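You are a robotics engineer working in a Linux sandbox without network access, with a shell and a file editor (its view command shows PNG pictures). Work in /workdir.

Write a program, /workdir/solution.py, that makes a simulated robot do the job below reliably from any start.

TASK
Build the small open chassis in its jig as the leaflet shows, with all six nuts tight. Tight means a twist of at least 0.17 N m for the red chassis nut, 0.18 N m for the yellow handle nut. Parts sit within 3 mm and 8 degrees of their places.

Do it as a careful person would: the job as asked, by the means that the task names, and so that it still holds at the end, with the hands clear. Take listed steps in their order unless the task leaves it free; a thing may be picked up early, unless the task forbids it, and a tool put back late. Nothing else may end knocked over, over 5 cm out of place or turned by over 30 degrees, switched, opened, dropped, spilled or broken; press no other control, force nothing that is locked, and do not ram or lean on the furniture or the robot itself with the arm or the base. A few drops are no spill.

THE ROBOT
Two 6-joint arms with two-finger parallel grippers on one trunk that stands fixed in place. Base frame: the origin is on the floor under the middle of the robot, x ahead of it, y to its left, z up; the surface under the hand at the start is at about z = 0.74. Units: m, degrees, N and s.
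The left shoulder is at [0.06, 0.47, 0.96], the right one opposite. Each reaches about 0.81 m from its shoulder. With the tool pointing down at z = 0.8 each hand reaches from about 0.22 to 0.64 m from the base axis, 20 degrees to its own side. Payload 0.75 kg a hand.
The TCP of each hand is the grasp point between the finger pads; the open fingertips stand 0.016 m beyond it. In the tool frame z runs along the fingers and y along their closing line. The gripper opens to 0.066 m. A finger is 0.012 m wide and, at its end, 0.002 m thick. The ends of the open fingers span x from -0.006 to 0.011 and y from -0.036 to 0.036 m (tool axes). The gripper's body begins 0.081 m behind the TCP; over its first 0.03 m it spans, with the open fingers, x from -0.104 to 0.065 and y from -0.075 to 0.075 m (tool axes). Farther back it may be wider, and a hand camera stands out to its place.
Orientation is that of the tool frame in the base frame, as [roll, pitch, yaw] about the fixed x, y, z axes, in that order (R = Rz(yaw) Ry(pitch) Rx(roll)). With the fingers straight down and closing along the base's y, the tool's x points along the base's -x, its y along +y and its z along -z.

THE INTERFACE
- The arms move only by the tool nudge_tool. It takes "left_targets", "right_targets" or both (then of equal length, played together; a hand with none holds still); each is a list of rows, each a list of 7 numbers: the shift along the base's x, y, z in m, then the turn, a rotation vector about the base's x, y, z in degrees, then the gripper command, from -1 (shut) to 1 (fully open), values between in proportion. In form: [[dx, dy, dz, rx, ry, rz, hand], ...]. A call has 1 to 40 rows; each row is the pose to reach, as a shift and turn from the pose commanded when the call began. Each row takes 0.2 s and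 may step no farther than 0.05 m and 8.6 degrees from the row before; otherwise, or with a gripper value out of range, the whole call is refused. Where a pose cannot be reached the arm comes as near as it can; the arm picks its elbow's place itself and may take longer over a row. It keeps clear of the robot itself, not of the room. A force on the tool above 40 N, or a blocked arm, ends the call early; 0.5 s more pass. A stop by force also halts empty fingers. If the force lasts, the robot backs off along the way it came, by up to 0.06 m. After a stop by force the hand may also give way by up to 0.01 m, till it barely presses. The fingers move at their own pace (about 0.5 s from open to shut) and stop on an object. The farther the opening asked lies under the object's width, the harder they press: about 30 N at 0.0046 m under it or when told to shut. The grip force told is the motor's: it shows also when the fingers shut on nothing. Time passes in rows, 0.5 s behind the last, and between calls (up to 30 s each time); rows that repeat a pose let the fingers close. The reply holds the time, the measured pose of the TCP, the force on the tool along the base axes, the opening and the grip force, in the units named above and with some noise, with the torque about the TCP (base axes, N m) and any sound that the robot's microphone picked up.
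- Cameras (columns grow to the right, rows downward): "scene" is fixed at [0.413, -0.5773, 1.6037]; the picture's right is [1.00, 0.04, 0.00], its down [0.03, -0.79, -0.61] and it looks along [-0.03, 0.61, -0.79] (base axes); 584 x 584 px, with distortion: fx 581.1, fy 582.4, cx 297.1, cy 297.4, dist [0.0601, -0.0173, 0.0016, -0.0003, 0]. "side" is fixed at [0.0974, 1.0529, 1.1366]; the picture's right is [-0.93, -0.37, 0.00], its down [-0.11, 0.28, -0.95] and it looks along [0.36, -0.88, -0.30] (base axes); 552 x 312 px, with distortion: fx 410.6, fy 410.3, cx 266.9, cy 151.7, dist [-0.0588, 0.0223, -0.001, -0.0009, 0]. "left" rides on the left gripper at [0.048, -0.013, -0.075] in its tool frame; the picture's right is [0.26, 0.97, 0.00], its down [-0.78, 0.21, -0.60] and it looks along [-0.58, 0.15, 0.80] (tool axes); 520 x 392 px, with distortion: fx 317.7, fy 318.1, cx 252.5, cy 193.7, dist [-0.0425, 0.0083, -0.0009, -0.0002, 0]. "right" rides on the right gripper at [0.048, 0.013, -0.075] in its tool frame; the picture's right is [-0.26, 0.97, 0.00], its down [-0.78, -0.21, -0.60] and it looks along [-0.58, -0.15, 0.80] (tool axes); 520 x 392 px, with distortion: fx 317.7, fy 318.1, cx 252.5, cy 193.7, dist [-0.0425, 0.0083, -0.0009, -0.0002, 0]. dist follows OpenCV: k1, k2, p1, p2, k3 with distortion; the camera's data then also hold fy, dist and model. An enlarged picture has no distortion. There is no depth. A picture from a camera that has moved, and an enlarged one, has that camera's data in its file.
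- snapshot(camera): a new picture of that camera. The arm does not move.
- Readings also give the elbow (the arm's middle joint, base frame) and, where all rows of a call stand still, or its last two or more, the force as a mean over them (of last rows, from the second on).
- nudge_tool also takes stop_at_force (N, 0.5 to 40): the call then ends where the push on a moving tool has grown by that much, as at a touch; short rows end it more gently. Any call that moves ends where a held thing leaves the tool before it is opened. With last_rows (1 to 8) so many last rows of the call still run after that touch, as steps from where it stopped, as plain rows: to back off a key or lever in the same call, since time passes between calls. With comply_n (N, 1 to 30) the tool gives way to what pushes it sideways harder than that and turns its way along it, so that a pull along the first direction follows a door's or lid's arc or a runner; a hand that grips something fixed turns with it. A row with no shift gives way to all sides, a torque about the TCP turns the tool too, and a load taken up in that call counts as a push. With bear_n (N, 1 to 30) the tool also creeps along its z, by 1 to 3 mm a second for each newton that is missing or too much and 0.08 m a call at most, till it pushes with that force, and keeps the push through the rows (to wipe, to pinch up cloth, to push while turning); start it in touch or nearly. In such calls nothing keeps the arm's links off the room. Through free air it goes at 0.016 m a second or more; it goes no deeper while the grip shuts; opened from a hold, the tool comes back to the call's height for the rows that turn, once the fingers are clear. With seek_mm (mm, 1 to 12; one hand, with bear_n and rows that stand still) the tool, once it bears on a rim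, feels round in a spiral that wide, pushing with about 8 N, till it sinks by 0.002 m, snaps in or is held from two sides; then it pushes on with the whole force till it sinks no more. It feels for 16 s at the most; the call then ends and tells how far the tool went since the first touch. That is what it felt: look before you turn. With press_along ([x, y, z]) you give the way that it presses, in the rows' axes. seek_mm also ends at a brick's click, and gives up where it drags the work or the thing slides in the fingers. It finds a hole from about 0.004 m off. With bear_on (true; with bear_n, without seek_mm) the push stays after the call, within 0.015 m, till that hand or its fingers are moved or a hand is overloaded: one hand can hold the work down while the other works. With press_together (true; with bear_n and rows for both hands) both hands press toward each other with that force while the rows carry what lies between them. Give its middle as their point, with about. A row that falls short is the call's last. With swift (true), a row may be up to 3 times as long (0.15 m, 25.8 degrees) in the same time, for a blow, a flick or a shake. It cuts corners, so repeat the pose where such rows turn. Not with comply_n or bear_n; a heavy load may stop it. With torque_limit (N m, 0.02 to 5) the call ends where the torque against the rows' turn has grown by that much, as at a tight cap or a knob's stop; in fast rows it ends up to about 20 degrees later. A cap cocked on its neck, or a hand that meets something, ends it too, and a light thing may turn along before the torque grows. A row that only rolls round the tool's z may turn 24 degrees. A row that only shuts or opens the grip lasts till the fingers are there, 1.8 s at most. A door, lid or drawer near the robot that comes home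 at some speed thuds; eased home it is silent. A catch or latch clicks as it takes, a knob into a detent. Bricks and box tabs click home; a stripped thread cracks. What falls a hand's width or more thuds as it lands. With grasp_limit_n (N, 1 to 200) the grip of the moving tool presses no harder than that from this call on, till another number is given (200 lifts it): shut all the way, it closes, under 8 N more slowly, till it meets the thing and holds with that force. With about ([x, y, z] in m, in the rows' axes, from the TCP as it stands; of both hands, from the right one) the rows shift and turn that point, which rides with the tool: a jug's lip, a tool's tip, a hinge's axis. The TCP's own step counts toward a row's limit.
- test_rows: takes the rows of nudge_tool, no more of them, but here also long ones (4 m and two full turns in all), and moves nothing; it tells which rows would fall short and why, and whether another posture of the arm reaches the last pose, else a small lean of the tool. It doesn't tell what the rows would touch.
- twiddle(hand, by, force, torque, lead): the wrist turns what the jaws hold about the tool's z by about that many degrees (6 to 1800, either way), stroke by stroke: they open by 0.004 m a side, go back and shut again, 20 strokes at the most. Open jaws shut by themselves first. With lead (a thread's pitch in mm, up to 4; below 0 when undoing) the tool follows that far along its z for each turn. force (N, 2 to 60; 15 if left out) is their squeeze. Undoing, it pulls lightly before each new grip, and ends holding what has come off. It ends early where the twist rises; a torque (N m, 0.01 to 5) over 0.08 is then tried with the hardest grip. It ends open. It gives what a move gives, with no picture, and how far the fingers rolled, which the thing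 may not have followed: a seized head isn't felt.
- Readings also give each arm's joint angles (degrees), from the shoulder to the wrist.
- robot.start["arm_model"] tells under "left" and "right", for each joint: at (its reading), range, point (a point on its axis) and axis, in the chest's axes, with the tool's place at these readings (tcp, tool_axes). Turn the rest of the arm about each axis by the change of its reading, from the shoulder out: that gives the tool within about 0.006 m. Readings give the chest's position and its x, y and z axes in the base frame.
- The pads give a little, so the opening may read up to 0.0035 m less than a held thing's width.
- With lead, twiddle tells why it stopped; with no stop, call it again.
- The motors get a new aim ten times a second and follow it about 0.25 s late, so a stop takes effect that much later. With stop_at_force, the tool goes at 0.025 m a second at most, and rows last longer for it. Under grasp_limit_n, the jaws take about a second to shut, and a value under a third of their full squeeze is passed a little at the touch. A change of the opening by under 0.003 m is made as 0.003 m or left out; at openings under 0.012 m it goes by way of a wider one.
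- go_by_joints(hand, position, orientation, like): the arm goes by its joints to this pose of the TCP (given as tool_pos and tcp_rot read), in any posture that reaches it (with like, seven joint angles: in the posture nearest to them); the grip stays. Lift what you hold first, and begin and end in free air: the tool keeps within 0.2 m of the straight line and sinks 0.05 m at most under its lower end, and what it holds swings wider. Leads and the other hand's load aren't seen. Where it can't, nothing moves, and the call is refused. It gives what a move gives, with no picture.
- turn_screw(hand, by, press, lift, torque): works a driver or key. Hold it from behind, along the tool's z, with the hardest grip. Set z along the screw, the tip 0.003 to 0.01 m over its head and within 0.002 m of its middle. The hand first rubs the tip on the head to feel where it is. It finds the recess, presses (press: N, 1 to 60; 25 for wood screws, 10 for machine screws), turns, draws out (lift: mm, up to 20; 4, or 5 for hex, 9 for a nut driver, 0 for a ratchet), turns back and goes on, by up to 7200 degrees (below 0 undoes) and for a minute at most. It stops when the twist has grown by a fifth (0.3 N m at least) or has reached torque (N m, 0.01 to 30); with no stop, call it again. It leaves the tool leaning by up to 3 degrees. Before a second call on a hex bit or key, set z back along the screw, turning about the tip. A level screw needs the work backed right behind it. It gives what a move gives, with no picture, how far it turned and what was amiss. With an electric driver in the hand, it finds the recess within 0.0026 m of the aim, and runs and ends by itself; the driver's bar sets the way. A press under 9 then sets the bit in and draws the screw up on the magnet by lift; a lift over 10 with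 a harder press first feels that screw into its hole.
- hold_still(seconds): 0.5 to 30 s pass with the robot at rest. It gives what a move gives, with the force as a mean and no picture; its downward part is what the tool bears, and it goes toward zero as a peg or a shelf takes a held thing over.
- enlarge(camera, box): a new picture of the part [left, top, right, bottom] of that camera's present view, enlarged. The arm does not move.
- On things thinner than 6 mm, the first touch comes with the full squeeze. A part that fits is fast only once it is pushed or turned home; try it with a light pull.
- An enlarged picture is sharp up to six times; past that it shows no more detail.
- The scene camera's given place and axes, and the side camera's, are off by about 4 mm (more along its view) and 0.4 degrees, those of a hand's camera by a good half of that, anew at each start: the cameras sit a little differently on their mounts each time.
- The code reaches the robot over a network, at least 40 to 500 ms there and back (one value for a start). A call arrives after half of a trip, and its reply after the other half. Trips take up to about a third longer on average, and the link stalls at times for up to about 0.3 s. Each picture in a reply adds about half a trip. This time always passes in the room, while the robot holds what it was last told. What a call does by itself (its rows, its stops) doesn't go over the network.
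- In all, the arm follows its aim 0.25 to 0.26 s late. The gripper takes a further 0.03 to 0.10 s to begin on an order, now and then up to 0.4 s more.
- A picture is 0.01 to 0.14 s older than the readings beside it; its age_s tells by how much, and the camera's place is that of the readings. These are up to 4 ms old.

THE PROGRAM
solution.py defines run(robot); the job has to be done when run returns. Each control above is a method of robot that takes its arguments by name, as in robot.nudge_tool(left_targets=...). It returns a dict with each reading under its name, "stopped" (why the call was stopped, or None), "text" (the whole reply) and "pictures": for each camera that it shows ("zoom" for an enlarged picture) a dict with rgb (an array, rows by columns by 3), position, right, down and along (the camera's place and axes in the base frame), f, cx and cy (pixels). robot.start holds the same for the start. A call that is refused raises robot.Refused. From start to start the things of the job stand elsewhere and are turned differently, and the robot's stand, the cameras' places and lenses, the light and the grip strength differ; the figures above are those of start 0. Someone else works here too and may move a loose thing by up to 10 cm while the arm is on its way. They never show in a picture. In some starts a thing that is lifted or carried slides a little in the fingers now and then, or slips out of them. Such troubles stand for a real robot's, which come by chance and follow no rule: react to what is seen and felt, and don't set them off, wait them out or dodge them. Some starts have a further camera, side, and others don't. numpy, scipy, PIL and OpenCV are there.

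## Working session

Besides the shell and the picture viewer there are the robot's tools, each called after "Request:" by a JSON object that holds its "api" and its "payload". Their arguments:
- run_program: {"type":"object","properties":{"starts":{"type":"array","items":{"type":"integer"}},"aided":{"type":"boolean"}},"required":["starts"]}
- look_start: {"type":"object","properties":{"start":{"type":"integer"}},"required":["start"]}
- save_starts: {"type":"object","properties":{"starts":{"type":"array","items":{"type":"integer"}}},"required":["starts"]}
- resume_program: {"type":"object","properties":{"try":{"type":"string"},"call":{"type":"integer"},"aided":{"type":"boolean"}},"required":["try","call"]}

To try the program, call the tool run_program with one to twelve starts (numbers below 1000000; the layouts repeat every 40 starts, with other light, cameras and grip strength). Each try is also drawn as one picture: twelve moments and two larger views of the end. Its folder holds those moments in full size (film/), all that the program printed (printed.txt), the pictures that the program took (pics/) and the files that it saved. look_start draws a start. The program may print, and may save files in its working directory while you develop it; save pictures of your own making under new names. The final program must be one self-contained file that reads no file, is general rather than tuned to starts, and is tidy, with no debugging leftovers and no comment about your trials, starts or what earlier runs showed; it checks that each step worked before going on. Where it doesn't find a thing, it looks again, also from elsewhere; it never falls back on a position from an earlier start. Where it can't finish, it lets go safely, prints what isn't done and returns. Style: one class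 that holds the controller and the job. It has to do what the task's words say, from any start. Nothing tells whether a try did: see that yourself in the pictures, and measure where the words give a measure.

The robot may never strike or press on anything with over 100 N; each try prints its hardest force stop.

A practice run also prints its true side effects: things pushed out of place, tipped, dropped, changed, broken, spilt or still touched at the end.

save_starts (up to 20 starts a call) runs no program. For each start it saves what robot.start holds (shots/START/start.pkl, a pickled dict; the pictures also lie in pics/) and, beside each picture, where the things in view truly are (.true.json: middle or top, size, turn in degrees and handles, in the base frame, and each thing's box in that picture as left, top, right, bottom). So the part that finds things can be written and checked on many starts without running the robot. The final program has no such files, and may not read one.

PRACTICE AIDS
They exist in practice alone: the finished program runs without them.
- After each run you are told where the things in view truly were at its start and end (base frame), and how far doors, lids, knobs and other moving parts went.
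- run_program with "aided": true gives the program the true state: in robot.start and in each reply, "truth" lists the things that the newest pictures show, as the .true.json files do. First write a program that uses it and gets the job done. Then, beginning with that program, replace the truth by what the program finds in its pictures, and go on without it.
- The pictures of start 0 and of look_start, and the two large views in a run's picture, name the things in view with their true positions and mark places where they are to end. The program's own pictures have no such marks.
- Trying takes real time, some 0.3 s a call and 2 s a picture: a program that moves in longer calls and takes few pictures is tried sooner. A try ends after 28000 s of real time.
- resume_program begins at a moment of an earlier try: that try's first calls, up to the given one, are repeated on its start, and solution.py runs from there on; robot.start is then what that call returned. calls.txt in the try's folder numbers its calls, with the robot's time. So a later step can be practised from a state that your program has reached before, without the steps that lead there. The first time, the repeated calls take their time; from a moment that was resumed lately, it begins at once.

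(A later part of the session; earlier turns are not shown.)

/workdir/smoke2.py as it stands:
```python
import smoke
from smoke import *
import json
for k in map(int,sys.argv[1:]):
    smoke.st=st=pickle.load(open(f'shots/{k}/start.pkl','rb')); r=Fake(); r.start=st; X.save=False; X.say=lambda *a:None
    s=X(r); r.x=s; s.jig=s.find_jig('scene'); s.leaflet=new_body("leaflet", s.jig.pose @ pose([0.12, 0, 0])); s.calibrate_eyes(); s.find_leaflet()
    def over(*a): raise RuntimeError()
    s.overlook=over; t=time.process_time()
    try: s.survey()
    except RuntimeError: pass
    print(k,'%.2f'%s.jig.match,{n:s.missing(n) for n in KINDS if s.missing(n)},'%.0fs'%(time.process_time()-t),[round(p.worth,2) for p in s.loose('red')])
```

```bash
cd /workdir && cat src/f2b_survey.py src/f1_motion.py
```

```text
    # ------------------------------------------------------------ finding the parts

    def missing(self, name):
        return len(KINDS[name].places) - sum(part.kind == name for part in self.parts)

    def placed(self, name=None):
        return [part for part in self.standing() if part.place is not None and name in (None, part.kind)]

    def loose(self, name=None):
        return [part for part in self.standing() if part.place is None and name in (None, part.kind)]

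    def open_places(self, name):
        return [place for place in KINDS[name].places if not any(part.place is place for part in self.placed(name))]

    def forget(self, part):
        self.parts = [other for other in self.parts if other is not part]

    def refute(self, part):
        """Forgets a part that is not where it seemed to be; it will take more to believe that again."""
        self.forget(part)
        self.refuted.append(new_body(part.kind, part.pose))

    def over_jig(self, points):
        return (np.abs(apply(inverse(self.jig.pose), points)[..., :2]) < [0.09, 0.125]).all(-1)

    def table_spots(self, step):
        return apply(self.jig.pose, level_grid(np.arange(-0.225, 0.305, step), np.arange(-0.53, 0.53, step)))

    def masks(self, *left_out):
        """The known things, a little larger than they are, so that they hide their own edges from a search."""
        return [self.leaflet] + [Record(shape=part.shape, pose=part.pose, blur=1.5 * MM) for part in self.standing(*left_out)]

    def candidates(self, view, spots, toppled):
        """Where the view suggests that missing parts are; toppled ones may lie any way up, and on what is built."""
        spots = spots[in_picture(view, project(view, spots)[0], -60)]
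        if not len(spots):
            return []
        maps, over = search_maps(view, view.f / np.median(project(view, spots)[1])), self.over_jig(spots)
        tops = [JIG_TOP] + [top for name, top in SHELVES if self.placed(name)]
        levels = [spots[~over]] + [spots[over] + EZ * top * MM for top in tops if toppled]
        solids = world_solids([self.leaflet, *view.screens, *self.standing()])
        found = [part for name, kind in KINDS.items() if self.missing(name) for rest in kind.rests[:None if toppled else 1]
                 for level in levels for part in search(view, maps, name, rest, level, solids, self.missing(name) + 2)]
        for part in found:
            fit_edges([view], [part], [(part, part.pose, on_table(3 * MM, 4 * DEG))], [self.leaflet], 1.2 * MM)
        return [part for part in found if part.match > 0.4]

    def place_of(self, part):
        """The open place that a part sits in, or None; a nut may still have to be run down."""
        kind = KINDS[part.kind]
        for place in self.open_places(part.kind):
            off = inverse(self.jig.pose @ place) @ part.pose
            if (norm(off[:2, 3]) < 4.5 * MM and -SEATED < off[2, 3] < (NUT_RUN + MM if kind.nut else SEATED)
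                    and tilt_of(off) < 6 * DEG and abs(wrap(yaw_of(off), 2 * np.pi / kind.turns)) < 7.6 * DEG):
                return place
        return None

    def can_lie(self, part):
        """Whether a part can truly be where it seems to be: in its place, or lying on something and not reaching into it."""
        if overlaps(part, [self.leaflet] + self.loose()):
            return False
        return self.place_of(part) is not None or (not overlaps(part, self.placed(), pegged=True)
                                                   and apply(part.pose, part.shape.cloud)[:, 2].min() > TABLE - 2.5 * MM
                                                   and clearance([part], self.scene()) < 4 * MM)

    def telling(self, views, part):
        """The views in which a part is not in line with a known one of its colour, which it could be mistaken for."""
        twins = [other for other in self.standing() if KINDS[other.kind].paint == KINDS[part.kind].paint]
        origins = [view.eye.pose[:3, 3] for view in views]
        return [view for view, origin in zip(views, origins)
                if not (twins and hidden(2 * core_of(part)[None] - origin, origin, world_solids(twins))[0])]

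    def adopt(self, candidates, views, least=FOUND):
        """Takes the candidates that the views agree on for parts, the surest first; they then explain their edges.
        In doubt, a part sits in its place, or else stands upright."""
        distinct = []
        for part in sorted(filter(self.can_lie, candidates), key=sureness, reverse=True):
            if all(other.kind != part.kind or norm(core_of(other) - core_of(part)) > 8 * MM
                   or norm(other.pose[:3, 2] - part.pose[:3, 2]) > 0.1 for other in distinct):
                distinct.append(Record(**vars(new_body(part.kind, part.pose)), worth=np.inf, judged=None))
        while distinct:
            part = distinct.pop(int(np.argmax([part.worth for part in distinct])))
            if not self.missing(part.kind) or not self.can_lie(part):
                continue
            part.place = self.place_of(part)
            if part.judged == len(self.parts):
                self.parts.append(part)
                continue
            match = agreement(self.telling(views, part), part, self.masks()) + 0.06 * (part.place is not None)
            match -= 0.03 * sum(other.kind == part.kind and norm(core_of(other) - core_of(part)) < 0.015 for other in self.refuted)
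            part.worth, part.judged = match - 0.04 * (tilt_of(part.pose) > DEG) - 0.04 * is_toppled(part), len(self.parts)
            if match > least:
                distinct.append(part)

    def topmost(self):
        """The placed parts that no later one is built on; only these can have left their places."""
        def spots(body):
            return apply(body.pose, np.vstack([KINDS[body.kind].holes, KINDS[body.kind].pegs]))[:, :2]
        return [part for part in self.placed() if all(norm(spots(part)[:, None] - spots(other)).min() > 5 * MM
                                                      for other in self.placed() if other.place[2, 3] > part.place[2, 3])]

    def doubt_parts(self, parts, views):
        """Forgets those of the parts that the views should show plainly but do not."""
        for part in parts:
            others, matches = [self.leaflet] + self.standing(part), []
            for view in views:
                shown = len(visible_samples(view, part, world_solids([part, *others, *view.screens])).pick)
                if (view.f * MM / norm(view.eye.pose[:3, 3] - part.pose[:3, 3]) > 0.7
                        and shown > max(20, 0.6 * len(visible_samples(boundless(view), part, world_solids([part])).pick))):
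                    matches.append(agreement([view], part, others, 4 * MM))
            if matches and (max(matches) if part.place is None else np.mean(matches)) < MATCHED:
                self.refute(part)

    def in_sight(self, view, spots):
        solids = world_solids([self.leaflet, *view.screens])
        return np.all([in_picture(view, project(view, points)[0], 10) & ~hidden(points, view.eye.pose[:3, 3], solids)
                       for points in (spots, spots + EZ * 0.05)], axis=0)

    def look_round(self, camera, spot, span=0.16):
        return self.look(camera, spot + span * level_grid((-1, 1), (-1, 1)) + EZ * 0.03, 0.02)

    def overlook(self, spot, spots, wanted):
        """Takes a hand's camera to where it sees most of the wanted spots, and returns its view."""
        arm = min(self.arms.values(), key=lambda arm: (arm.held is not None, norm(arm.base[:3, 3] - spot)))
        self.park(self.other(arm))

        def worth(q):
            lens, eye = self.lenses[arm.hand], Record(pose=self.tool_at(arm, q) @ arm.mount)
            view = Record(eye=eye, f=lens.f, centre=lens.centre, rgb=lens.rgb, screens=self.arm_bodies(arm, q, FULL_GAP))
            return (wanted * np.minimum(0.4 / norm(spots - eye.pose[:3, 3]), 1) ** 4) @ self.in_sight(view, spots)
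        postures = sorted(self.viewpoints(arm, spot, (0.3, 0.38)), key=worth, reverse=True)
        for q in postures[:8]:
            with contextlib.suppress(RuntimeError):
                self.travel(arm, q, FULL_GAP)
                break
        return self.look_round(arm.hand, spot)

    def survey(self, focus=None):
        """Looks from ever new places till every part is found. A focus is where something went wrong.
        If that takes long, unsure finds are dropped, since they may be a missing part mistaken for another."""
        spots, fine = self.table_spots(0.02), self.table_spots(2.5 * MM)
        if focus is None:
            wanted = 1.0 - self.over_jig(spots)
            tiles = [apply(self.jig.pose, [x, side * y, 0]) for side in (-1, 1) for x, y in ((-0.07, 0.14), (-0.09, 0.4), (0.16, 0.38))]
            fresh = [self.look_round("scene", tile) for tile in tiles]
        else:
            focus = np.r_[focus[:2], TABLE]
            wanted = 0.02 + np.exp(-(norm(spots - focus) / 0.12) ** 2)
            fresh = [self.overlook(focus, spots, wanted)] + [self.look_round(camera, focus) for camera in self.eyes]
        wanted[hidden(spots - EZ * MM, self.leaflet.pose[:3, 3] + EZ * 10, world_solids([self.leaflet, STAND]))] = 0
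        views, found = [], []
        for count in range(12):
            views += fresh
            self.doubt_parts(self.loose() + [part for part in self.topmost() if norm((core_of(part) - focus)[:2]) < 0.2], fresh)
            if count == 3:
                self.parts = [part for part in self.parts if part.place is not None or part.worth > FOUND]
            toppled = focus is not None or count > 5
            for view in fresh:
                wanted[self.in_sight(view, spots)] *= 0.2
                found += self.candidates(view, fine, toppled)
            self.adopt(found + (self.askew(found, views) if toppled else []), views, FOUND - 0.01 * count)
            if not any(self.missing(name) for name in KINDS):
                return
            spot = spots[(np.exp(-(norm(spots[:, None] - spots) / 0.08) ** 2) @ wanted).argmax()]
            fresh = [self.overlook(spot, spots, wanted), self.look_round("scene", spot)]
            wanted *= 1 - 0.5 * np.exp(-(norm(spots - spot) / 0.1) ** 2)

    def askew(self, found, views):
        """Further candidates: those found and those at the next open places, set free to shift and tilt."""
        guesses = [part for part in found if self.missing(part.kind)]
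        guesses += [new_body(name, raised(self.jig.pose @ place, height)) for name in KINDS if self.missing(name)
                    for place in self.open_places(name) for height in np.arange(0, KINDS[name].depth + 5 * MM, 6 * MM)]
        parts = [new_body(guess.kind, guess.pose) for guess in guesses]
        for part in parts:
            fit_edges(views, [part], [(part, part.pose, in_space(5 * MM, 8 * DEG))], self.masks(), 5 * MM)
        return [part for part in parts if part.match > 0.4]

# ---------------------------------------------------------------- the job

STAND, TABLE, CRUISE, STAND_OFF = new_body("stand", pose()), 0.74, 0.125, pose(-EZ * 0.06)
OPEN_PLAY, RELEASE_PLAY, LEAST_ROOM, RELAY_COST = 6 * MM, 3 * MM, 1.5 * MM, 3.0
FOUND, MATCHED, ENTERED, SEATED = 0.55, 0.42, 1.6 * MM, 2.3 * MM
PROBES = [np.zeros(3)] * 2 + [rot_z(angle * DEG) @ EX * MM for angle in (270, 150, 30, 210, 330, 90)]
NUT_GRIP, NUT_RUN, PITCH, FLAT = 10.5 * MM, 8 * MM, 1 * MM, 45 * DEG
RUNNING_GRIP, BEARING, FELT_TWIST, AMPLE_TWIST = 12, np.eye(6)[1] * 0.55 * DEG, 0.12, 0.28
ERROR_SIZES = np.r_[[0.05] * 6, [8 * MM] * 3, [0.4 * DEG] * 3, [0.5 * DEG] * 3, [3 * DEG] * 3]


class ChassisBuilder:
    """Holds what is known of arms, cameras and parts, and does the leaflet's steps with it.
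    A step that does not work out raises RuntimeError; the builder then takes stock and goes on."""

    def __init__(self, robot):
        self.robot = robot
        self.lenses = {name: Record(f=picture["f"], centre=np.array([picture["cx"], picture["cy"]]), rgb=picture["rgb"])
                       for name, picture in robot.start["pictures"].items()}
        self.eyes = {name: Record(pose=camera_pose(picture), doubt=in_space(5 * MM, 0.45 * DEG))
                     for name, picture in robot.start["pictures"].items() if name not in HANDS}
        self.arms = {hand: self.new_arm(hand, robot.start) for hand in HANDS}
        self.jig, self.leaflet, self.parts, self.refuted, self.grasp_costs = None, None, [], [], {}
        self.prepared, self.upset, self.focus, self.inspected = False, False, None, set()
        self.read(robot.start)

    @staticmethod
    def new_arm(hand, start):
        model = start["arm_model"][hand]
        chest = pose(start["chest position"], np.array(start["chest axes"]).T)
        tool = chest @ pose(model["tcp"], Rotation.from_matrix(np.array(model["tool_axes"]).T).as_matrix())
        shoulder = pose(apply(chest, model["point"][1]))
        signs = np.array([-1, 1, 1, -1, 1, -1]) if model["axis"][0][2] < 0 else np.ones(6)
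        mount = inverse(tool) @ camera_pose(start["pictures"][hand])
        return Record(hand=hand, shoulder=shoulder, base=shoulder, signs=signs, given_mount=mount, mount=mount, mount_match=0.3,
                      errors=np.zeros(len(ERROR_SIZES)), sightings=[], aim=None, commanded=None, sure=False,
                      way=np.ones(6), extra=np.zeros((6, 2)), grip=1.0, held=None, grasp=None, carry=None, parking=None)

    # ------------------------------------------------------------ readings and where the tools truly are

    def call(self, name, **arguments):
        reply = getattr(self.robot, name)(**arguments)
        self.read(reply)
        if reply["stopped"]:
            for arm in self.arms.values():
                arm.sure = False
            raise RuntimeError(reply["stopped"])
        for arm in self.arms.values():
            if arm.held and not self.holds(arm):
                raise RuntimeError(f"the {KINDS[arm.held.kind].title} has left the {arm.hand} hand")
        return reply

    @staticmethod
    def holds(arm):
        return arm.gap > 0.5 * arm.carry.width - 1.5 * MM

    def read(self, reply):
        for hand, arm in self.arms.items():
            turn = Rotation.from_euler("xyz", reply[hand + "_tcp_rot"], degrees=True).as_matrix()
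            told = inverse(arm.shoulder) @ pose(reply[hand + "_tool_pos"], turn)
            q = np.delete(reply[hand + "_joint angles"], 2) * DEG * arm.signs
            weights = np.r_[[DEG / MM] * 3, [1] * 3]
            arm.q = q + np.linalg.lstsq(np.vstack([jacobian(q) * weights[:, None], np.eye(6)]),
                                        np.r_[difference(told, forward(q)) * weights, np.zeros(6)], rcond=None)[0]
            arm.gap, arm.squeeze = reply[hand + "_finger_gap"], reply[hand + "_finger_force"]
            arm.force, arm.torque = np.array(reply[hand + "_force"]), np.array(reply[hand + "_wrist_torque"])
            self.update_tool(arm)

    def update_tool(self, arm):
        arm.tool = self.tool_at(arm, arm.q)
        if arm.held:
            arm.held.pose = arm.tool @ arm.grasp

    @staticmethod
    def bent(errors, q):
        """The true joint angles behind their readings: each is set off, and gives under the arm's weight."""
        return q + errors[:6] + errors[12:] * loads(q)

    def tool_at(self, arm, q):
        return arm.base @ forward(self.bent(arm.errors, q))

    def joints_to(self, arm, tool):
        """The joint readings at which the tool truly has this pose."""
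        true = joints_for(inverse(arm.base) @ tool)
        q = true - arm.errors[:6]
        return q - arm.errors[12:] * loads(q)

    def learn_sighting(self, arm, eye):
        """Refits the arm's errors with one more measured pose of its camera."""
        arm.sightings.append((eye.q, eye.pose, np.linalg.inv(eye.covariance + in_space(0.6 * MM, 0.1 * DEG))))
        for _ in range(3):
            matrix, vector = np.diag(ERROR_SIZES ** -2.0), -arm.errors * ERROR_SIZES ** -2.0
            for q, seen, weight in arm.sightings:
                points, axes, tool = joint_axes(self.bent(arm.errors, q))
                camera = arm.base @ tool @ arm.mount
                points, axes = apply(arm.base, points), axes @ arm.base[:3, :3].T
                turns = np.hstack([np.cross(axes, camera[:3, 3] - points), axes]).T
                tips = np.hstack([np.cross(np.eye(3), camera[:3, 3] - points[0]), np.eye(3)]).T
                slopes = np.hstack([turns, np.eye(6)[:, :3], tips, turns * loads(q)])
                miss = difference(seen, camera)
                trust = 1 / (1 + miss @ weight @ miss / 30) if len(arm.sightings) > 3 else 1.0
                matrix += trust * slopes.T @ weight @ slopes
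                vector += trust * slopes.T @ weight @ miss
            arm.errors = arm.errors + np.linalg.solve(matrix, vector)
            arm.base = moved(arm.shoulder, arm.errors[6:12])
        self.update_tool(arm)

    # ------------------------------------------------------------ moving

    @staticmethod
    def resting_aim(arm):
        return arm.q - trailing(arm.q, 0) - arm.extra.mean(1)

    def take_aim(self, arm):
        """Rows count from the commanded pose, which a move by joints to where the arm stands makes known."""
        aim = self.resting_aim(arm)
        tool = arm.shoulder @ forward(aim)
        self.call("go_by_joints", hand=arm.hand, position=tool[:3, 3].tolist(),
                  orientation=Rotation.from_matrix(tool[:3, :3]).as_euler("xyz", degrees=True).tolist(),
                  like=np.insert(aim * arm.signs / DEG, 2, 0).tolist())
        arm.aim, arm.commanded, arm.sure = aim, forward(aim), True

    def aims_for(self, arm, path, still):
        """Motor aims that drag the joints along a path in spite of their sag and friction, and rest the still ones."""
        aims, aim, reached, way = [], arm.aim, arm.q, arm.way
        for q in path:
            moving = (np.abs(q - reached) > np.where((q - reached) * way > 0, 0.005, 0.02) * DEG) & ~still
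            way = np.where(moving, np.sign(q - reached), way)
            reached = np.where(moving, q, reached)
            dragged = q - trailing(q, way) - arm.extra[np.arange(6), (way > 0) * 1]
            aim = np.where(still, self.resting_aim(arm), np.where(moving, dragged, aim))
            aims.append(aim)
        arm.way = way
        return aims

    def play(self, arm, aims, **options):
        """Gives the motors these aims, a row each. Rows count to 0.1 mm only, which must not add up from call to call."""
        for first in range(0, len(aims), 40):
            shifts = [difference(forward(aim), arm.commanded) for aim in aims[first:first + 40]]
            rows = np.array([np.r_[shift[:3].round(4), (shift[3:] / DEG).round(2), arm.grip] for shift in shifts])
            arm.aim, arm.sure = aims[first + len(rows) - 1], False
            arm.commanded = moved(arm.commanded, np.r_[rows[-1, :3], rows[-1, 3:6] * DEG])
            reply = self.call("nudge_tool", **{arm.hand + "_targets": rows.tolist()}, **options)
            arm.sure = "out of reach" not in reply["text"]

    def follow(self, arm, path, slack=1.0, learn=0.0, swift=False):
        """Plays a path of joint readings, a row each.
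        A joint whose way is within the slack stays at rest, which is more exact than moving it."""
        if not arm.sure:
            self.take_aim(arm)
        still = np.abs(np.array(path) - arm.q).max(0) <= slack * SLACK
        aims, before = [], arm.aim
        for aim in self.aims_for(arm, path, still):
            size = difference(forward(aim), forward(before))
            rows = max(norm(size[:3]) / 0.044, norm(size[3:]) / (7.8 * DEG), leg_lengths([before, aim])[0] / 0.08)
            count = int(rows / (3 if swift else 1)) + 1
            aims += [before + (aim - before) * k / count for k in range(1, count + 1)]
            before = aim
        self.play(arm, aims, swift=swift)
        arm.extra[np.arange(6), (arm.way > 0) * 1] += learn * np.clip(arm.q - path[-1], -DEG, DEG) * ~still
        arm.extra = np.clip(arm.extra, -0.5 * DEG, 0.5 * DEG)

    def line(self, arm, tools, step, start=None):
        """Joint readings along straight legs through tool poses, in steps that ease off at the end."""
        tools = [arm.tool if start is None else start, *tools]
        lengths = [max(norm(d[:3]), 0.3 * norm(d[3:]), 1e-6) for d in map(difference, tools[1:], tools)]
        ends, path = np.r_[0, np.cumsum(lengths)], []
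        for distance in paced(ends[-1], step):
            leg = min(np.searchsorted(ends, distance), len(lengths)) - 1
            path.append(self.joints_to(arm, between(tools[leg], tools[leg + 1], (distance - ends[leg]) / lengths[leg])))
        return path

    def move(self, arm, *tools, step=0.02):
        self.follow(arm, self.line(arm, tools, step))

    def close_in(self, arm, tool, tolerance):
        """Moves to a tool pose nearby, and again while it misses."""
        for _ in range(4):
            if norm((arm.tool - tool)[:3, 3]) > tolerance:
                self.move(arm, tool, step=8 * MM)
        self.expect(arm, tool, tolerance + 3 * MM)

    def slopes(self, arm, point):
        """How each joint shifts and turns a point that rides with the tool."""
        points, axes, _ = joint_axes(self.bent(arm.errors, arm.q))
        points, axes = apply(arm.base, points), axes @ arm.base[:3, :3].T
        return np.hstack([np.cross(axes, point - points), axes]).T

    def settle(self, arm, frame, goal, lever, tolerance, hover=5 * MM):
        """Steers as few joints as it can till a dip of the shoulder alone would bring a frame of the tool to its goal.
        Every move misses by about half a millimetre, so it tries till one is good, and keeps the elbow from straightening."""
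        weights = np.array([1, 1, 1, 0.012 + 0.15 * lever, 0.012 + 0.15 * lever, 0.01 + lever, 0.003])
        elbow = max(self.joints_to(arm, goal @ inverse(frame))[2], 36 * DEG)
        for count in range(24):
            self.expect(arm, raised(goal, hover) @ inverse(frame), 0.03)
            now, worth = arm.tool @ frame, tolerance * (1 + max(count - 10, 0) / 8)
            slopes = np.vstack([self.slopes(arm, now[:3, 3]), np.eye(6)[2]]) * weights[:, None]
            miss, options = np.r_[difference(goal, now), elbow - arm.q[2]] * weights, []
            for chosen in itertools.product((0, 1), repeat=5):
                change = np.linalg.lstsq(slopes * np.insert(chosen, 1, 1), miss, rcond=None)[0] * np.insert(chosen, 1, 1)
                options.append((norm(slopes @ change - miss) ** 2 + np.dot(chosen, [1, 2, 1, 1, 1]) * worth ** 2, change))
            change = min(options, key=lambda option: option[0])[1]
            change[1] += hover / slopes[2, 1]
            change[1] *= abs(change[1] * slopes[2, 1]) > 0.35 * hover
            if not change.any():
                return
            self.follow(arm, [arm.q + change * min(1, 4 * DEG / np.abs(change).max())] * 2, slack=0, learn=0.1)

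    def dip(self, arm, frame, height):
        """Lowers a frame of the tool to a height with the shoulder alone."""
        now = (arm.tool @ frame)[:3, 3]
        change = np.eye(6)[1] * (height - now[2]) / self.slopes(arm, now)[2, 1]
        self.follow(arm, [arm.q + change * share for share in (0.25, 0.5, 0.7, 0.85, 1, 1)])

    def wriggle(self, arm, frame, goal, lever, size):
        """Presses a frame of the tool toward a goal that lies under it, shifting and turning it by a size each way."""
        corners = size * np.array([[1, 1, 1], [-1, 1, -1], [-1, -1, 1], [1, -1, -1], [0, 0, 0]])
        self.move(arm, *(goal @ pose([x, y, 0], rot_z(turn / (lever + 0.03))) @ inverse(frame) for x, y, turn in corners), step=4 * MM)

    def set_gap(self, arm, gap, rows=2, **options):
        """Moves only the fingers."""
        arm.grip = grip_for(gap)
        self.call("nudge_tool", **{arm.hand + "_targets": [[0, 0, 0, 0, 0, 0, arm.grip]] * rows}, **options)

    def rise(self, arm, height):
        self.follow(arm, sweep(hoist(arm.q, height), 0.015))

    def withdraw(self, arm):
        """Takes the open fingers off what they held."""
        tool = backed(arm.tool, 0.045)
        if leeway(self.joints_to(arm, tool)) > 2 * DEG:
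            self.move(arm, tool, step=0.015)
        else:
            self.rise(arm, 0.04)

    @staticmethod
    def expect(arm, tool, tolerance):
        if norm((arm.tool - tool)[:3, 3]) > tolerance:
            raise RuntimeError(f"the {arm.hand} hand is held up on its way")
```

```bash
cd /workdir && sed -i 's/^        s.inspected=getattr(s,"inspected".*/&\n        s.refuted=getattr(s,"refuted",[])/' expbase.py && cat dev.py | head -30 && ls runs | tail -40 && (OMP_NUM_THREADS=1 timeout 500 python3 smoke.py 2>&1 | tail -30 | cut -c1-250) & (cd /workdir; sleep 3; OMP_NUM_THREADS=1 timeout 500 python3 smoke2.py 10 3 2>&1 | tail); wait
```

```text
import pickle,glob,sys,time
sys.path.insert(0,'/workdir')
exec(compile(''.join(open(f).read() for f in sorted(glob.glob('/workdir/src/*.py'))),'/workdir/joined.py','exec'))
open('/workdir/joined.py','w').write(''.join(open(f).read() for f in sorted(glob.glob('/workdir/src/*.py'))))
exec(open('/workdir/devtools.py').read())
032_start93
033_start46
033_start89
034_start120
034_start122
034_start125
034_start126
034_start129
034_start132
034_start134
034_start135
034_start137
034_start138
034_start139
034_start50
036_start160
036_start161
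036_start162
036_start165
036_start166
036_start167
036_start170
036_start172
036_start174
036_start177
036_start178
036_start179
037_start170
038_start20
038_start21
038_start22
038_start23
038_start24
038_start25
038_start26
038_start27
038_start28
038_start29
038_start30
038_start31
10 0.44 {'foot': 3, 'cross': 1, 'upright': 1, 'handle': 1, 'yellow': 1} 21s [np.float64(0.7), np.float64(0.65), np.float64(0.65), np.float64(0.63)]
3 0.34 {'foot': 4, 'cross': 1, 'upright': 2, 'yellow': 1} 19s [np.float64(0.71), np.float64(0.7), np.float64(0.69), np.float64(0.65)]
  71   250s   travel left [90.0 -35.0 125.0 0.0 80.0 0.0] [0.0 0.0 0.0 0.0 0.0 0.0] 0.1s
  71   250s   travel right [48.6 14.7 80.0 -20.9 99.3 -52.8] [0.0 0.0 0.0 0.0 0.0 0.0] 0.1s
RuntimeError enough [('foot', False), ('foot', False)]
  73   250s   travel right [-60.0 -35.0 125.0 0.0 80.0 0.0] [0.0 0.0 0.0 0.0 0.0 0.0] 0.1s
  73   250s   travel left [-46.0 25.6 61.6 8.1 101.4 42.4] [0.0 0.0 0.0 0.0 0.0 0.0] 0.1s
RuntimeError enough []
1186  2044s   travel right [67.4 57.8 50.1 -18.4 24.4 13.4] [0.0 0.0 0.0 0.0 0.0 0.0] 0.2s
1189  2044s     fit98 red m=0.10 n=23 d [-2.0 -0.2 -7.7 -4.8 -0.3 -0.0] sd [0.8 1.0 0.4 1.2 1.3 2.0] eyes [0.1, 0.0, 0.05] [0.8 0.7 -1.6 0.0 0.6 0.1] 0.3s
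1189  2044s     fit99 red m=0.12 n=25 d [-0.4 -0.2 0.0 -1.0 0.5 -0.1] sd [1.1 1.4 0.5 1.1 1.3 2.0] eyes [0.1, 0.0, 0.06] [-0.5 -0.3 0.0 0.1 0.0 -0.0] 0.2s
RuntimeError the cameras do not see the red nut where it should be
1170  2001s     fit97 red m=0.00 n=0 d [0.0 0.0 0.0 0.0 0.0 0.0] sd [8.0 8.0 0.0 0.0 0.0 6.0] eyes [0.0] [0.0 0.0 0.0 0.0 0.0 0.0] 0.0s
RuntimeError the hand's camera does not see the red nut
1170  2001s PLAN red right cost 3.8 w 24.0 tip [0.0 0.0 9.8] lean 50 from [203.5 -261.6 0.0 -0.0 0.0 43.5] to [-59.7 90.2 62.6 0.0 0.0 0.0]  1.0s
1170  2001s   travel left [90.0 -35.0 125.0 0.0 80.0 0.0] [0.0 0.0 0.0 0.0 0.0 0.0] 0.2s
1170  2001s   travel right [47.6 37.2 62.9 -23.1 71.4 61.9] [0.0 0.0 0.0 0.0 0.0 0.0] 0.1s
RuntimeError the red nut is not where it was
1172  2001s   travel right [-60.0 -35.0 125.0 0.0 80.0 0.0] [0.0 0.0 0.0 0.0 0.0 0.0] 0.1s
1174  2001s INSPECT red 2
RuntimeError a part is no longer in its place
  76   250s   travel left [-46.0 25.6 61.6 8.1 101.4 42.4] [0.0 0.0 0.0 0.0 0.0 0.0] 0.0s
RuntimeError enough [('upright', False), ('foot', True), ('foot', True), ('foot', True), ('foot', True), ('long', True), ('long', True)]
```

```bash
cd /workdir && cat src/f2_seeing.py src/f3_planning.py
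```

```text
    # ------------------------------------------------------------ seeing

    def other(self, arm):
        return self.arms[HANDS[arm.hand == "left"]]

    def arm_bodies(self, arm, q=None, gap=None):
        """The gripper, its camera, the forearm and the upper arm."""
        upper, fore, tool = (arm.base @ frame for frame in links(self.bent(arm.errors, arm.q if q is None else q)))
        shapes = draw_gripper(round((arm.gap if gap is None else gap) / MM)), CAMERA_SHAPES[arm.hand], *LINK_SHAPES
        return [Record(shape=shape, pose=frame, blur=2 * MM) for shape, frame in zip(shapes, (tool, tool, fore, upper))]

    def screens(self):
        """The robot, as far as it can hide things."""
        return [STAND] + [body for arm in self.arms.values() for body in self.arm_bodies(arm)]

    def eye_of(self, camera):
        if camera in self.eyes:
            return self.eyes[camera]
        arm = self.arms[camera]
        return Record(pose=arm.tool @ arm.mount, q=arm.q, doubt=in_space(1.5 * MM, 0.25 * DEG))

    def window(self, camera, eye, points, margin):
        """The box of a camera's picture that holds the points with a margin round them, or None."""
        lens = self.lenses[camera]
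        size = np.array(lens.rgb.shape[1::-1])
        pixels, depth = project(Record(eye=eye, f=lens.f, centre=lens.centre), points)
        room = (margin * lens.f / depth)[:, None]
        low, high = np.maximum((pixels - room).min(0), 0), np.minimum((pixels + room).max(0), size)
        if (high - low).min() < 8:
            return None
        span = np.ceil(size * np.clip(((high - low) / size).max(), 1 / 6, 1))
        corner = np.clip((low + high - span) / 2, 0, size - span).round()
        return [int(v) for v in (*corner, *(corner + span))]

    def look(self, camera, points=None, margin=0.01, eye=None):
        """A new view from a camera, enlarged to the points if there are any."""
        eye = eye or self.eye_of(camera)
        whole = [0, 0, *self.lenses[camera].rgb.shape[1::-1]]
        box = whole if points is None else self.window(camera, eye, np.reshape(points, (-1, 3)), margin) or whole
        picture = next(iter(self.robot.enlarge(camera=camera, box=box)["pictures"].values()))
        if camera in self.arms:
            arm = self.arms[camera]
            tool = inverse(arm.shoulder) @ camera_pose(picture) @ inverse(arm.given_mount)
            arm.q = arm.q + np.linalg.lstsq(np.vstack([jacobian(arm.q), 0.02 * np.eye(6)]),
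                                            np.r_[difference(tool, forward(arm.q)), np.zeros(6)], rcond=None)[0]
            self.update_tool(arm)
            eye.pose, eye.q = arm.tool @ arm.mount, arm.q
        return make_view(picture, eye, self.screens())

    def find_jig(self, camera):
        """Looks for the wooden plate; its pose then is the frame that all else is measured in."""
        xs, ys = np.arange(0.2, 0.8, 0.004), np.arange(-0.45, 0.55, 0.004)
        image, valid = plan_view(self.look(camera), TABLE + JIG_TOP * MM, xs, ys)
        wood = (paint_match(WOOD, image) * valid).astype(np.float32)
        score = cv2.boxFilter(wood, -1, (61, 43)) * 2.4 - cv2.boxFilter(wood, -1, (73, 55)) * 1.6
        i, j = np.unravel_index(score.argmax(), score.shape)
        guess = pose([xs[i], ys[j], TABLE])
        view = self.look(camera, box_corners(new_body("jig", guess)), 0.03)
        tries = [new_body("jig", guess @ pose(shift, rot_z(yaw * DEG)))
                 for yaw in (0, -8, 8) for shift in level_grid((-0.02, 0, 0.02), (-0.02, 0, 0.02))]
        for jig in tries:
            fit_edges([view], [jig], [(jig, jig.pose, on_table(0.02, 0.2))], start=8 * MM)
        return max(tries, key=lambda jig: jig.match)

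    def find_leaflet(self):
        """Fits the leaflet, which leans behind the jig and must not be touched."""
        views = [self.look(camera) for camera in self.eyes]
        tries = [new_body("leaflet", self.jig.pose @ pose(shift)) for shift in level_grid((0.11, 0.13), np.linspace(-0.08, 0.08, 11))]
        for leaflet in tries:
            fit_edges(views, [leaflet], [(leaflet, leaflet.pose, on_table(0.015, 1 * DEG))], start=8 * MM)
        self.leaflet = max(tries, key=lambda leaflet: leaflet.match)

    def calibrate_mount(self, arm):
        """Finds how the hand's camera truly sits, from the fingers' edges."""
        view, fingers = self.look(arm.hand), Record(shape=draw_gripper(round(arm.gap / MM, 1)), pose=np.eye(4))
        for shift in itertools.product((0, -4 * MM, 4 * MM), repeat=3):
            view.eye, view.screens = Record(pose=pose(shift) @ arm.given_mount), []
            fit_edges([view], [fingers], [(view.eye, arm.given_mount, in_space(2.5 * MM, 0.15 * DEG))], start=2 * MM)
            if fingers.match > arm.mount_match:
                arm.mount, arm.mount_match = view.eye.pose, fingers.match

    def viewing_tool(self, arm, spot, distance, yaw, lean):
        """The tool pose whose camera sees a spot from a distance, a little above the middle of its picture."""
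        turn = tool_turn(yaw, lean)
        return pose(spot - turn @ apply(arm.mount, unit(np.array([0, -0.2, 1])) * distance), turn)

    def sight_jig(self, arm, doubt):
        """Measures the hand's camera against the jig and learns the arm's errors from it."""
        view = self.look(arm.hand, box_corners(self.jig), doubt + 0.01)
        eye, expected = view.eye, view.eye.pose
        if doubt > 0.01:
            aim_roughly(view, self.jig, doubt)
        fit_edges([view], [self.jig], [(eye, expected, in_space(0.02, 0.1))], start=6 * MM)
        if eye.match > MATCHED:
            self.learn_sighting(arm, eye)

    def viewpoints(self, arm, spot, distances):
        """Postures, high and clear of the furniture, from which the hand's camera sees a spot; steep views first."""
        heading, scene, postures = np.arctan2(*(spot - arm.base[:3, 3])[1::-1]), obstacles(self.furniture()), []
        for lean, yaw, distance in itertools.product(range(-20, 46, 10), (0, -20, 20, -40, 40, -60, 60), distances):
            q = self.joints_to(arm, self.viewing_tool(arm, spot, distance, heading + yaw * DEG, lean * DEG))
            if (leeway(q) > 8 * DEG and q[2] < 145 * DEG and self.lowest(arm, q) > 0.15
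                    and clearance(self.moving_bodies(arm, q), scene, 0.05) > 0.04):
                postures.append(q)
        return np.array(postures)

    def calibrate_arm(self, arm):
        """Sights the jig from five postures that are as unlike as can be."""
        postures = self.viewpoints(arm, self.jig.pose[:3, 3], (0.25, 0.3, 0.36))
        apart = -norm(postures - postures.mean(0))
        for count in range(9):
            q = postures[apart.argmax()]
            apart = np.minimum(apart, norm(postures - q)) if count else norm(postures - q)
            if self.route(arm, q):
                self.travel(arm, q)
                if arm.mount_match < 0.6:
                    self.calibrate_mount(arm)
                self.sight_jig(arm, 0.04 if len(arm.sightings) < 2 else 8 * MM)
            if len(arm.sightings) >= 5:
                return
        raise RuntimeError(f"the {arm.hand} hand's camera does not find the jig")

    def calibrate_eyes(self):
        """Measures the fixed cameras against the jig."""
        for camera, eye in self.eyes.items():
            view = self.look(camera, box_corners(self.jig), 0.03)
            if camera != "scene":
                aim_roughly(view, self.jig, 0.02)
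            self.fit([view], [], 4 * MM)
            eye.doubt = eye.covariance + in_space(0.3 * MM, 0.02 * DEG)

    # ------------------------------------------------------------ planning

    def furniture(self):
        return [STAND, new_body("bench", self.jig.pose), self.jig, self.leaflet]

    def standing(self, *left_out):
        """The parts that stand on the table or in the jig."""
        left_out = [*left_out, *(arm.held for arm in self.arms.values())]
        return [part for part in self.parts if not any(part is other for other in left_out)]

    def scene(self, *left_out):
        return obstacles(self.furniture() + self.standing(*left_out))

    def hand_bodies(self, arm, tool, gap):
        return [Record(shape=shape, pose=tool, blur=0) for shape in (draw_gripper(round(gap / MM)), CAMERA_SHAPES[arm.hand])]

    def moving_bodies(self, arm, q):
        """The arm from the elbow on, with what it holds."""
        bodies = self.arm_bodies(arm, q)[:3]
        return bodies + ([new_body(arm.held.kind, bodies[0].pose @ arm.grasp)] if arm.held else [])

    def rough_joints(self, arm, tools):
        return joints_for(inverse(arm.base) @ tools) - arm.errors[:6]

    def reach_costs(self, arm, tools, rise):
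        """The strain of reaching tool poses from above; fingers that do not close along the level add to it."""
        above = tools.copy()
        above[..., 2, 3] += rise
        q, q_above = self.rough_joints(arm, tools), self.rough_joints(arm, above)
        costs = np.maximum(strain(q), strain(q_above)) + 100 * rise * tools[..., 2, 1] ** 2
        return np.where(np.abs(q - q_above).max(-1) < 60 * DEG, costs, np.inf)

    def new_stop(self, grasps, where, rise, play, scene, cost=0.0, place=None, part=None):
        """A spot where a part is taken or left, with the open fingers' play on each side.
        It knows the tool's pose for each grasp and each like way of turning the part there."""
        tools = where @ like_turns(grasps.name) @ grasps.poses[:, None]
        return Record(grasps=grasps, where=where, play=play, scene=scene, cost=cost, place=place, part=part, known={},
                      tools=tools, reach={hand: self.reach_costs(arm, tools, rise) for hand, arm in self.arms.items()})

    def source_stop(self, part, play):
        return self.new_stop(grasps_for(part.kind, is_toppled(part)), part.pose, 0.1, play, self.scene(part), part=part)

    def best_turn(self, stop, hand, grasp):
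        """The cost and the tool pose of the best way to use a grasp at a stop, crowding counted in."""
        if (hand, grasp) not in stop.known:
            best, costs = (np.inf, None), stop.reach[hand][grasp]
            for turn in np.argsort(costs):
                if costs[turn] >= best[0]:
                    break
                tool, gap = stop.tools[grasp, turn], stop.grasps.widths[grasp] + 2 * stop.play
                room = clearance(self.hand_bodies(self.arms[hand], tool, gap), stop.scene, 8 * MM)
                cost = costs[turn] + 0.4 * (8 * MM / room - 1) ** 1.5 if room > LEAST_ROOM else np.inf
                best = min(best, (cost, tool), key=lambda option: option[0])
            stop.known[hand, grasp] = best
        return stop.known[hand, grasp]

    def grasp_cost(self, grasps, hand, grasp, extra=0):
        """How awkward a grasp is, with an extra that stays on it; infinite if the part itself is in the gripper's way."""
        key = grasps.name, grasps.toppled, hand, grasp
        if key not in self.grasp_costs:
            hands = self.hand_bodies(self.arms[hand], grasps.poses[grasp], grasps.widths[grasp] + 8 * MM)
            room = clearance(hands, obstacles([new_body(grasps.name, np.eye(4))]))
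            self.grasp_costs[key] = grasps.costs[grasp] + (0 if room > 3.5 * MM else 3 if room > 0.3 * MM else np.inf)
        self.grasp_costs[key] += extra
        return self.grasp_costs[key]

    def shun(self, carry, extra):
        """Makes a grasp and those like it dearer, as they stay unless it works out."""
        for grasp, tool in enumerate(carry.source.grasps.poses):
            if norm(difference(tool, carry.grasp) * [1, 1, 1, 0.1, 0.1, 0.1]) < 0.022:
                self.grasp_cost(carry.source.grasps, carry.arm.hand, grasp, extra)

    def best_carry(self, sources, targets, bound=np.inf):
        """The cheapest way for one hand to take a part from a source to a target, or None."""
        options, best = [], None
        for source, target, hand in itertools.product(sources, targets, HANDS):
            least = source.grasps.costs + source.reach[hand].min(1) + target.reach[hand].min(1) + source.cost + target.cost
            options += [(least[grasp], source, target, hand, grasp) for grasp in np.nonzero(least < bound)[0]]
        for least, source, target, hand, grasp in sorted(options, key=lambda option: option[0]):
            if least >= bound:
                break
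            cost = self.grasp_cost(source.grasps, hand, grasp) + source.cost + target.cost
            for stop in (source, target):
                cost += self.best_turn(stop, hand, grasp)[0] if cost < bound else 0
            if cost < bound:
                bound = cost
                best = Record(cost=cost, arm=self.arms[hand], source=source, target=target, grasp=source.grasps.poses[grasp],
                              width=source.grasps.widths[grasp], take=source.known[hand, grasp][1], tries=0)
        return best

    def place_stop(self, grasps, place, scene):
        return self.new_stop(grasps, self.jig.pose @ place, KINDS[grasps.name].depth + 0.03, RELEASE_PLAY, scene, place=place)

    def free_stops(self, part, grasps, rest=None):
        """Stops on the table, clear of everything, where a part can be put down, upright or in another resting pose.
        Half of them lie where both hands reach best, the others are spread out."""
        rest = rest or KINDS[part.kind].rests[0]
        around, scene = obstacles([self.jig, self.leaflet] + self.standing(part)), self.scene(part)
        yaws, options = np.arange(0, 360 / rest.turns, 22.5) * DEG, []
        for spot, yaw in itertools.product(level_grid(np.arange(-0.19, 0.1, 0.02), np.arange(-0.42, 0.43, 0.02)), yaws):
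            body = new_body(part.kind, self.jig.pose @ pose(spot, rot_z(yaw)) @ rest.pose)
            corners = apply(inverse(self.jig.pose), box_corners(body))
            if corners[:, 0].min() > -0.215 and np.abs(corners[:, 1]).max() < 0.51:
                options.append(body)
        central = sorted(options, key=lambda body: body.pose[0, 3] + 1.5 * abs(body.pose[1, 3]))
        spread = [options[k] for k in np.argsort(np.arange(len(options)) * 0.618034 % 1)]
        stops = []
        for bodies in (central, spread):
            rooms = ((body, clearance([body], around, 25 * MM)) for body in bodies)
            for body, room in itertools.islice((pair for pair in rooms if pair[1] > 10 * MM), 40):
                stops.append(self.new_stop(grasps, body.pose, 0.1, OPEN_PLAY, scene, 0.5 * (25 * MM / room - 1)))
        return stops

    def best_chain(self, sources, target):
        """The first carry of the cheapest way from a source to a target: direct, or by way of a rest on the table."""
        best = self.best_carry(sources, [target])
        bound = best.cost if best else np.inf
        for source in sources if bound > RELAY_COST else []:
            for stop in self.free_stops(source.part, source.grasps):
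                second = self.best_carry([stop], [target], bound - RELAY_COST)
                first = second and self.best_carry([source], [stop], bound - RELAY_COST - second.cost)
                if first:
                    best, bound = first, first.cost + second.cost + RELAY_COST
        return best

    def carries(self, name):
        """Next carries for a kind of part, or None where one cannot be done: toward its places, else lifting a toppled one
        to set it up again, else to a free spot, else taking a neighbour out of the way.
        What lies on the jig goes first, and so do the places farthest off."""
        on_jig = [part for part in self.loose(name) if self.over_jig(core_of(part))]
        parts = on_jig or self.loose(name)
        for play in (OPEN_PLAY, RELEASE_PLAY):
            sources = [self.source_stop(part, play) for part in parts if not is_toppled(part)]
            for place in sorted(self.open_places(name), key=self.remoteness, reverse=True):
                yield self.best_chain(sources, self.place_stop(grasps_for(name), place, self.scene(*on_jig)))
            for source in (self.source_stop(part, play) for part in parts if is_toppled(part)):
                yield self.best_carry([source], [source])
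            for source in sources:
                yield self.best_carry([source], self.free_stops(source.part, source.grasps))
        for spot in (core_of(parts[0]), self.jig.pose[:3, 3]):
            for other in sorted(self.loose(), key=lambda other: norm(core_of(other) - spot))[:4]:
                source = self.source_stop(other, OPEN_PLAY)
                stops = [stop for stop in self.free_stops(other, source.grasps) if norm(stop.where[:3, 3] - spot) > 0.2]
                yield self.best_carry([source], [source] if is_toppled(other) else stops)

    def plan(self, name):
        carry = next(filter(None, self.carries(name)), None)
        if carry is None:
            raise RuntimeError(f"no hand can get at a {KINDS[name].title}")
        return carry

    def remoteness(self, place):
        return min(norm(arm.base[:2, 3] - (self.jig.pose @ place)[:2, 3]) for arm in self.arms.values())

    def landing(self, arm, rests):
        """The place for the held part and its pose there: as planned if the grasp as it now is allows, else in one of the
        rests on the table, else None. The fingers are judged a little drawn back, since their tips may be flush with the
        part's underside."""
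        part, carry = arm.held, arm.carry
        grasp = pose(EZ * 3.5 * MM) @ arm.grasp
        grasps = Record(name=part.kind, poses=inverse(grasp)[None], widths=[carry.width])

        def options():
            if carry.target.place is not None and carry.tries < 3:
                yield [self.place_stop(grasps, carry.target.place, self.scene())]
            if carry.target.place is None and carry.target is not carry.source:
                yield [self.new_stop(grasps, carry.target.where, 0.1, RELEASE_PLAY, self.scene())]
            for rest in rests:
                yield self.free_stops(part, grasps, rest)
        for stops in options():
            stop = min(stops, key=lambda stop: stop.cost + self.best_turn(stop, arm.hand, 0)[0], default=None)
            if stop and stop.known[arm.hand, 0][1] is not None:
                return Record(place=stop.place, goal=stop.known[arm.hand, 0][1] @ grasp)
        return None

    def meeting(self, giver):
        """The other hand's way to take a held part from its top, high between the shoulders, or None.
        It comes with the posture in which the part is offered."""
        part, taker, best = giver.held, self.other(giver), None
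        heading, scene = -np.sign(giver.base[1, 3]) * 90, self.scene()
        for height, yaw, lean, roll in itertools.product((0.26, 0.38), (-30, 0, 30), (30, 45, 60, 75, 90), (-90, 0, 90, 180)):
            turn = tool_turn((heading + yaw) * DEG, lean * DEG) @ rot_z(roll * DEG)
            tool = pose([self.jig.pose[0, 3] - 0.13, 0, TABLE + height], turn)
            q = self.joints_to(giver, tool)
            cost = strain(q) + strain(self.joints_to(giver, tool @ STAND_OFF)) + height
            if cost < 3 and clearance(self.moving_bodies(giver, q), scene, 0.04) > 0.03:
                stop = self.new_stop(grasps_for(part.kind), tool @ giver.grasp, 0, OPEN_PLAY,
                                     obstacles(self.furniture() + self.arm_bodies(giver, q)), cost / 2, part=part)
                stop.reach[giver.hand] += np.inf
                stop.reach[taker.hand] += self.reach_costs(taker, stop.tools @ STAND_OFF, 0)
                stop.posture = q
                carry = self.best_carry([stop], [stop], best.cost if best else np.inf)
                if carry and clearance(self.moving_bodies(taker, self.joints_to(taker, carry.take))[2:], stop.scene, 0.04) > 0.03:
                    best = carry
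        return best
```

Request:
{"api": "save_starts", "payload": {"starts": [20,21,22,23,24,25,26,27,28,29,30,31]}}

```text
shots/20: start.pkl, pics/000_scene.true.json, pics/000_right.true.json, pics/000_left.true.json, pics/000_side.true.json
shots/21: start.pkl, pics/000_scene.true.json, pics/000_right.true.json, pics/000_left.true.json, pics/000_side.true.json
shots/22: start.pkl, pics/000_scene.true.json, pics/000_right.true.json, pics/000_left.true.json, pics/000_side.true.json
shots/23: start.pkl, pics/000_scene.true.json, pics/000_right.true.json, pics/000_left.true.json, pics/000_side.true.json
shots/24: start.pkl, pics/000_scene.true.json, pics/000_right.true.json, pics/000_left.true.json, pics/000_side.true.json
shots/25: start.pkl, pics/000_scene.true.json, pics/000_right.true.json, pics/000_left.true.json, pics/000_side.true.json
shots/26: start.pkl, pics/000_scene.true.json, pics/000_right.true.json, pics/000_left.true.json, pics/000_side.true.json
shots/27: start.pkl, pics/000_scene.true.json, pics/000_right.true.json, pics/000_left.true.json, pics/000_side.true.json
shots/28: start.pkl, pics/000_scene.true.json, pics/000_right.true.json, pics/000_left.true.json, pics/000_side.true.json
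shots/29: start.pkl, pics/000_scene.true.json, pics/000_right.true.json, pics/000_left.true.json, pics/000_side.true.json
shots/30: start.pkl, pics/000_scene.true.json, pics/000_right.true.json, pics/000_left.true.json, pics/000_side.true.json
shots/31: start.pkl, pics/000_scene.true.json, pics/000_right.true.json, pics/000_left.true.json, pics/000_side.true.json
```

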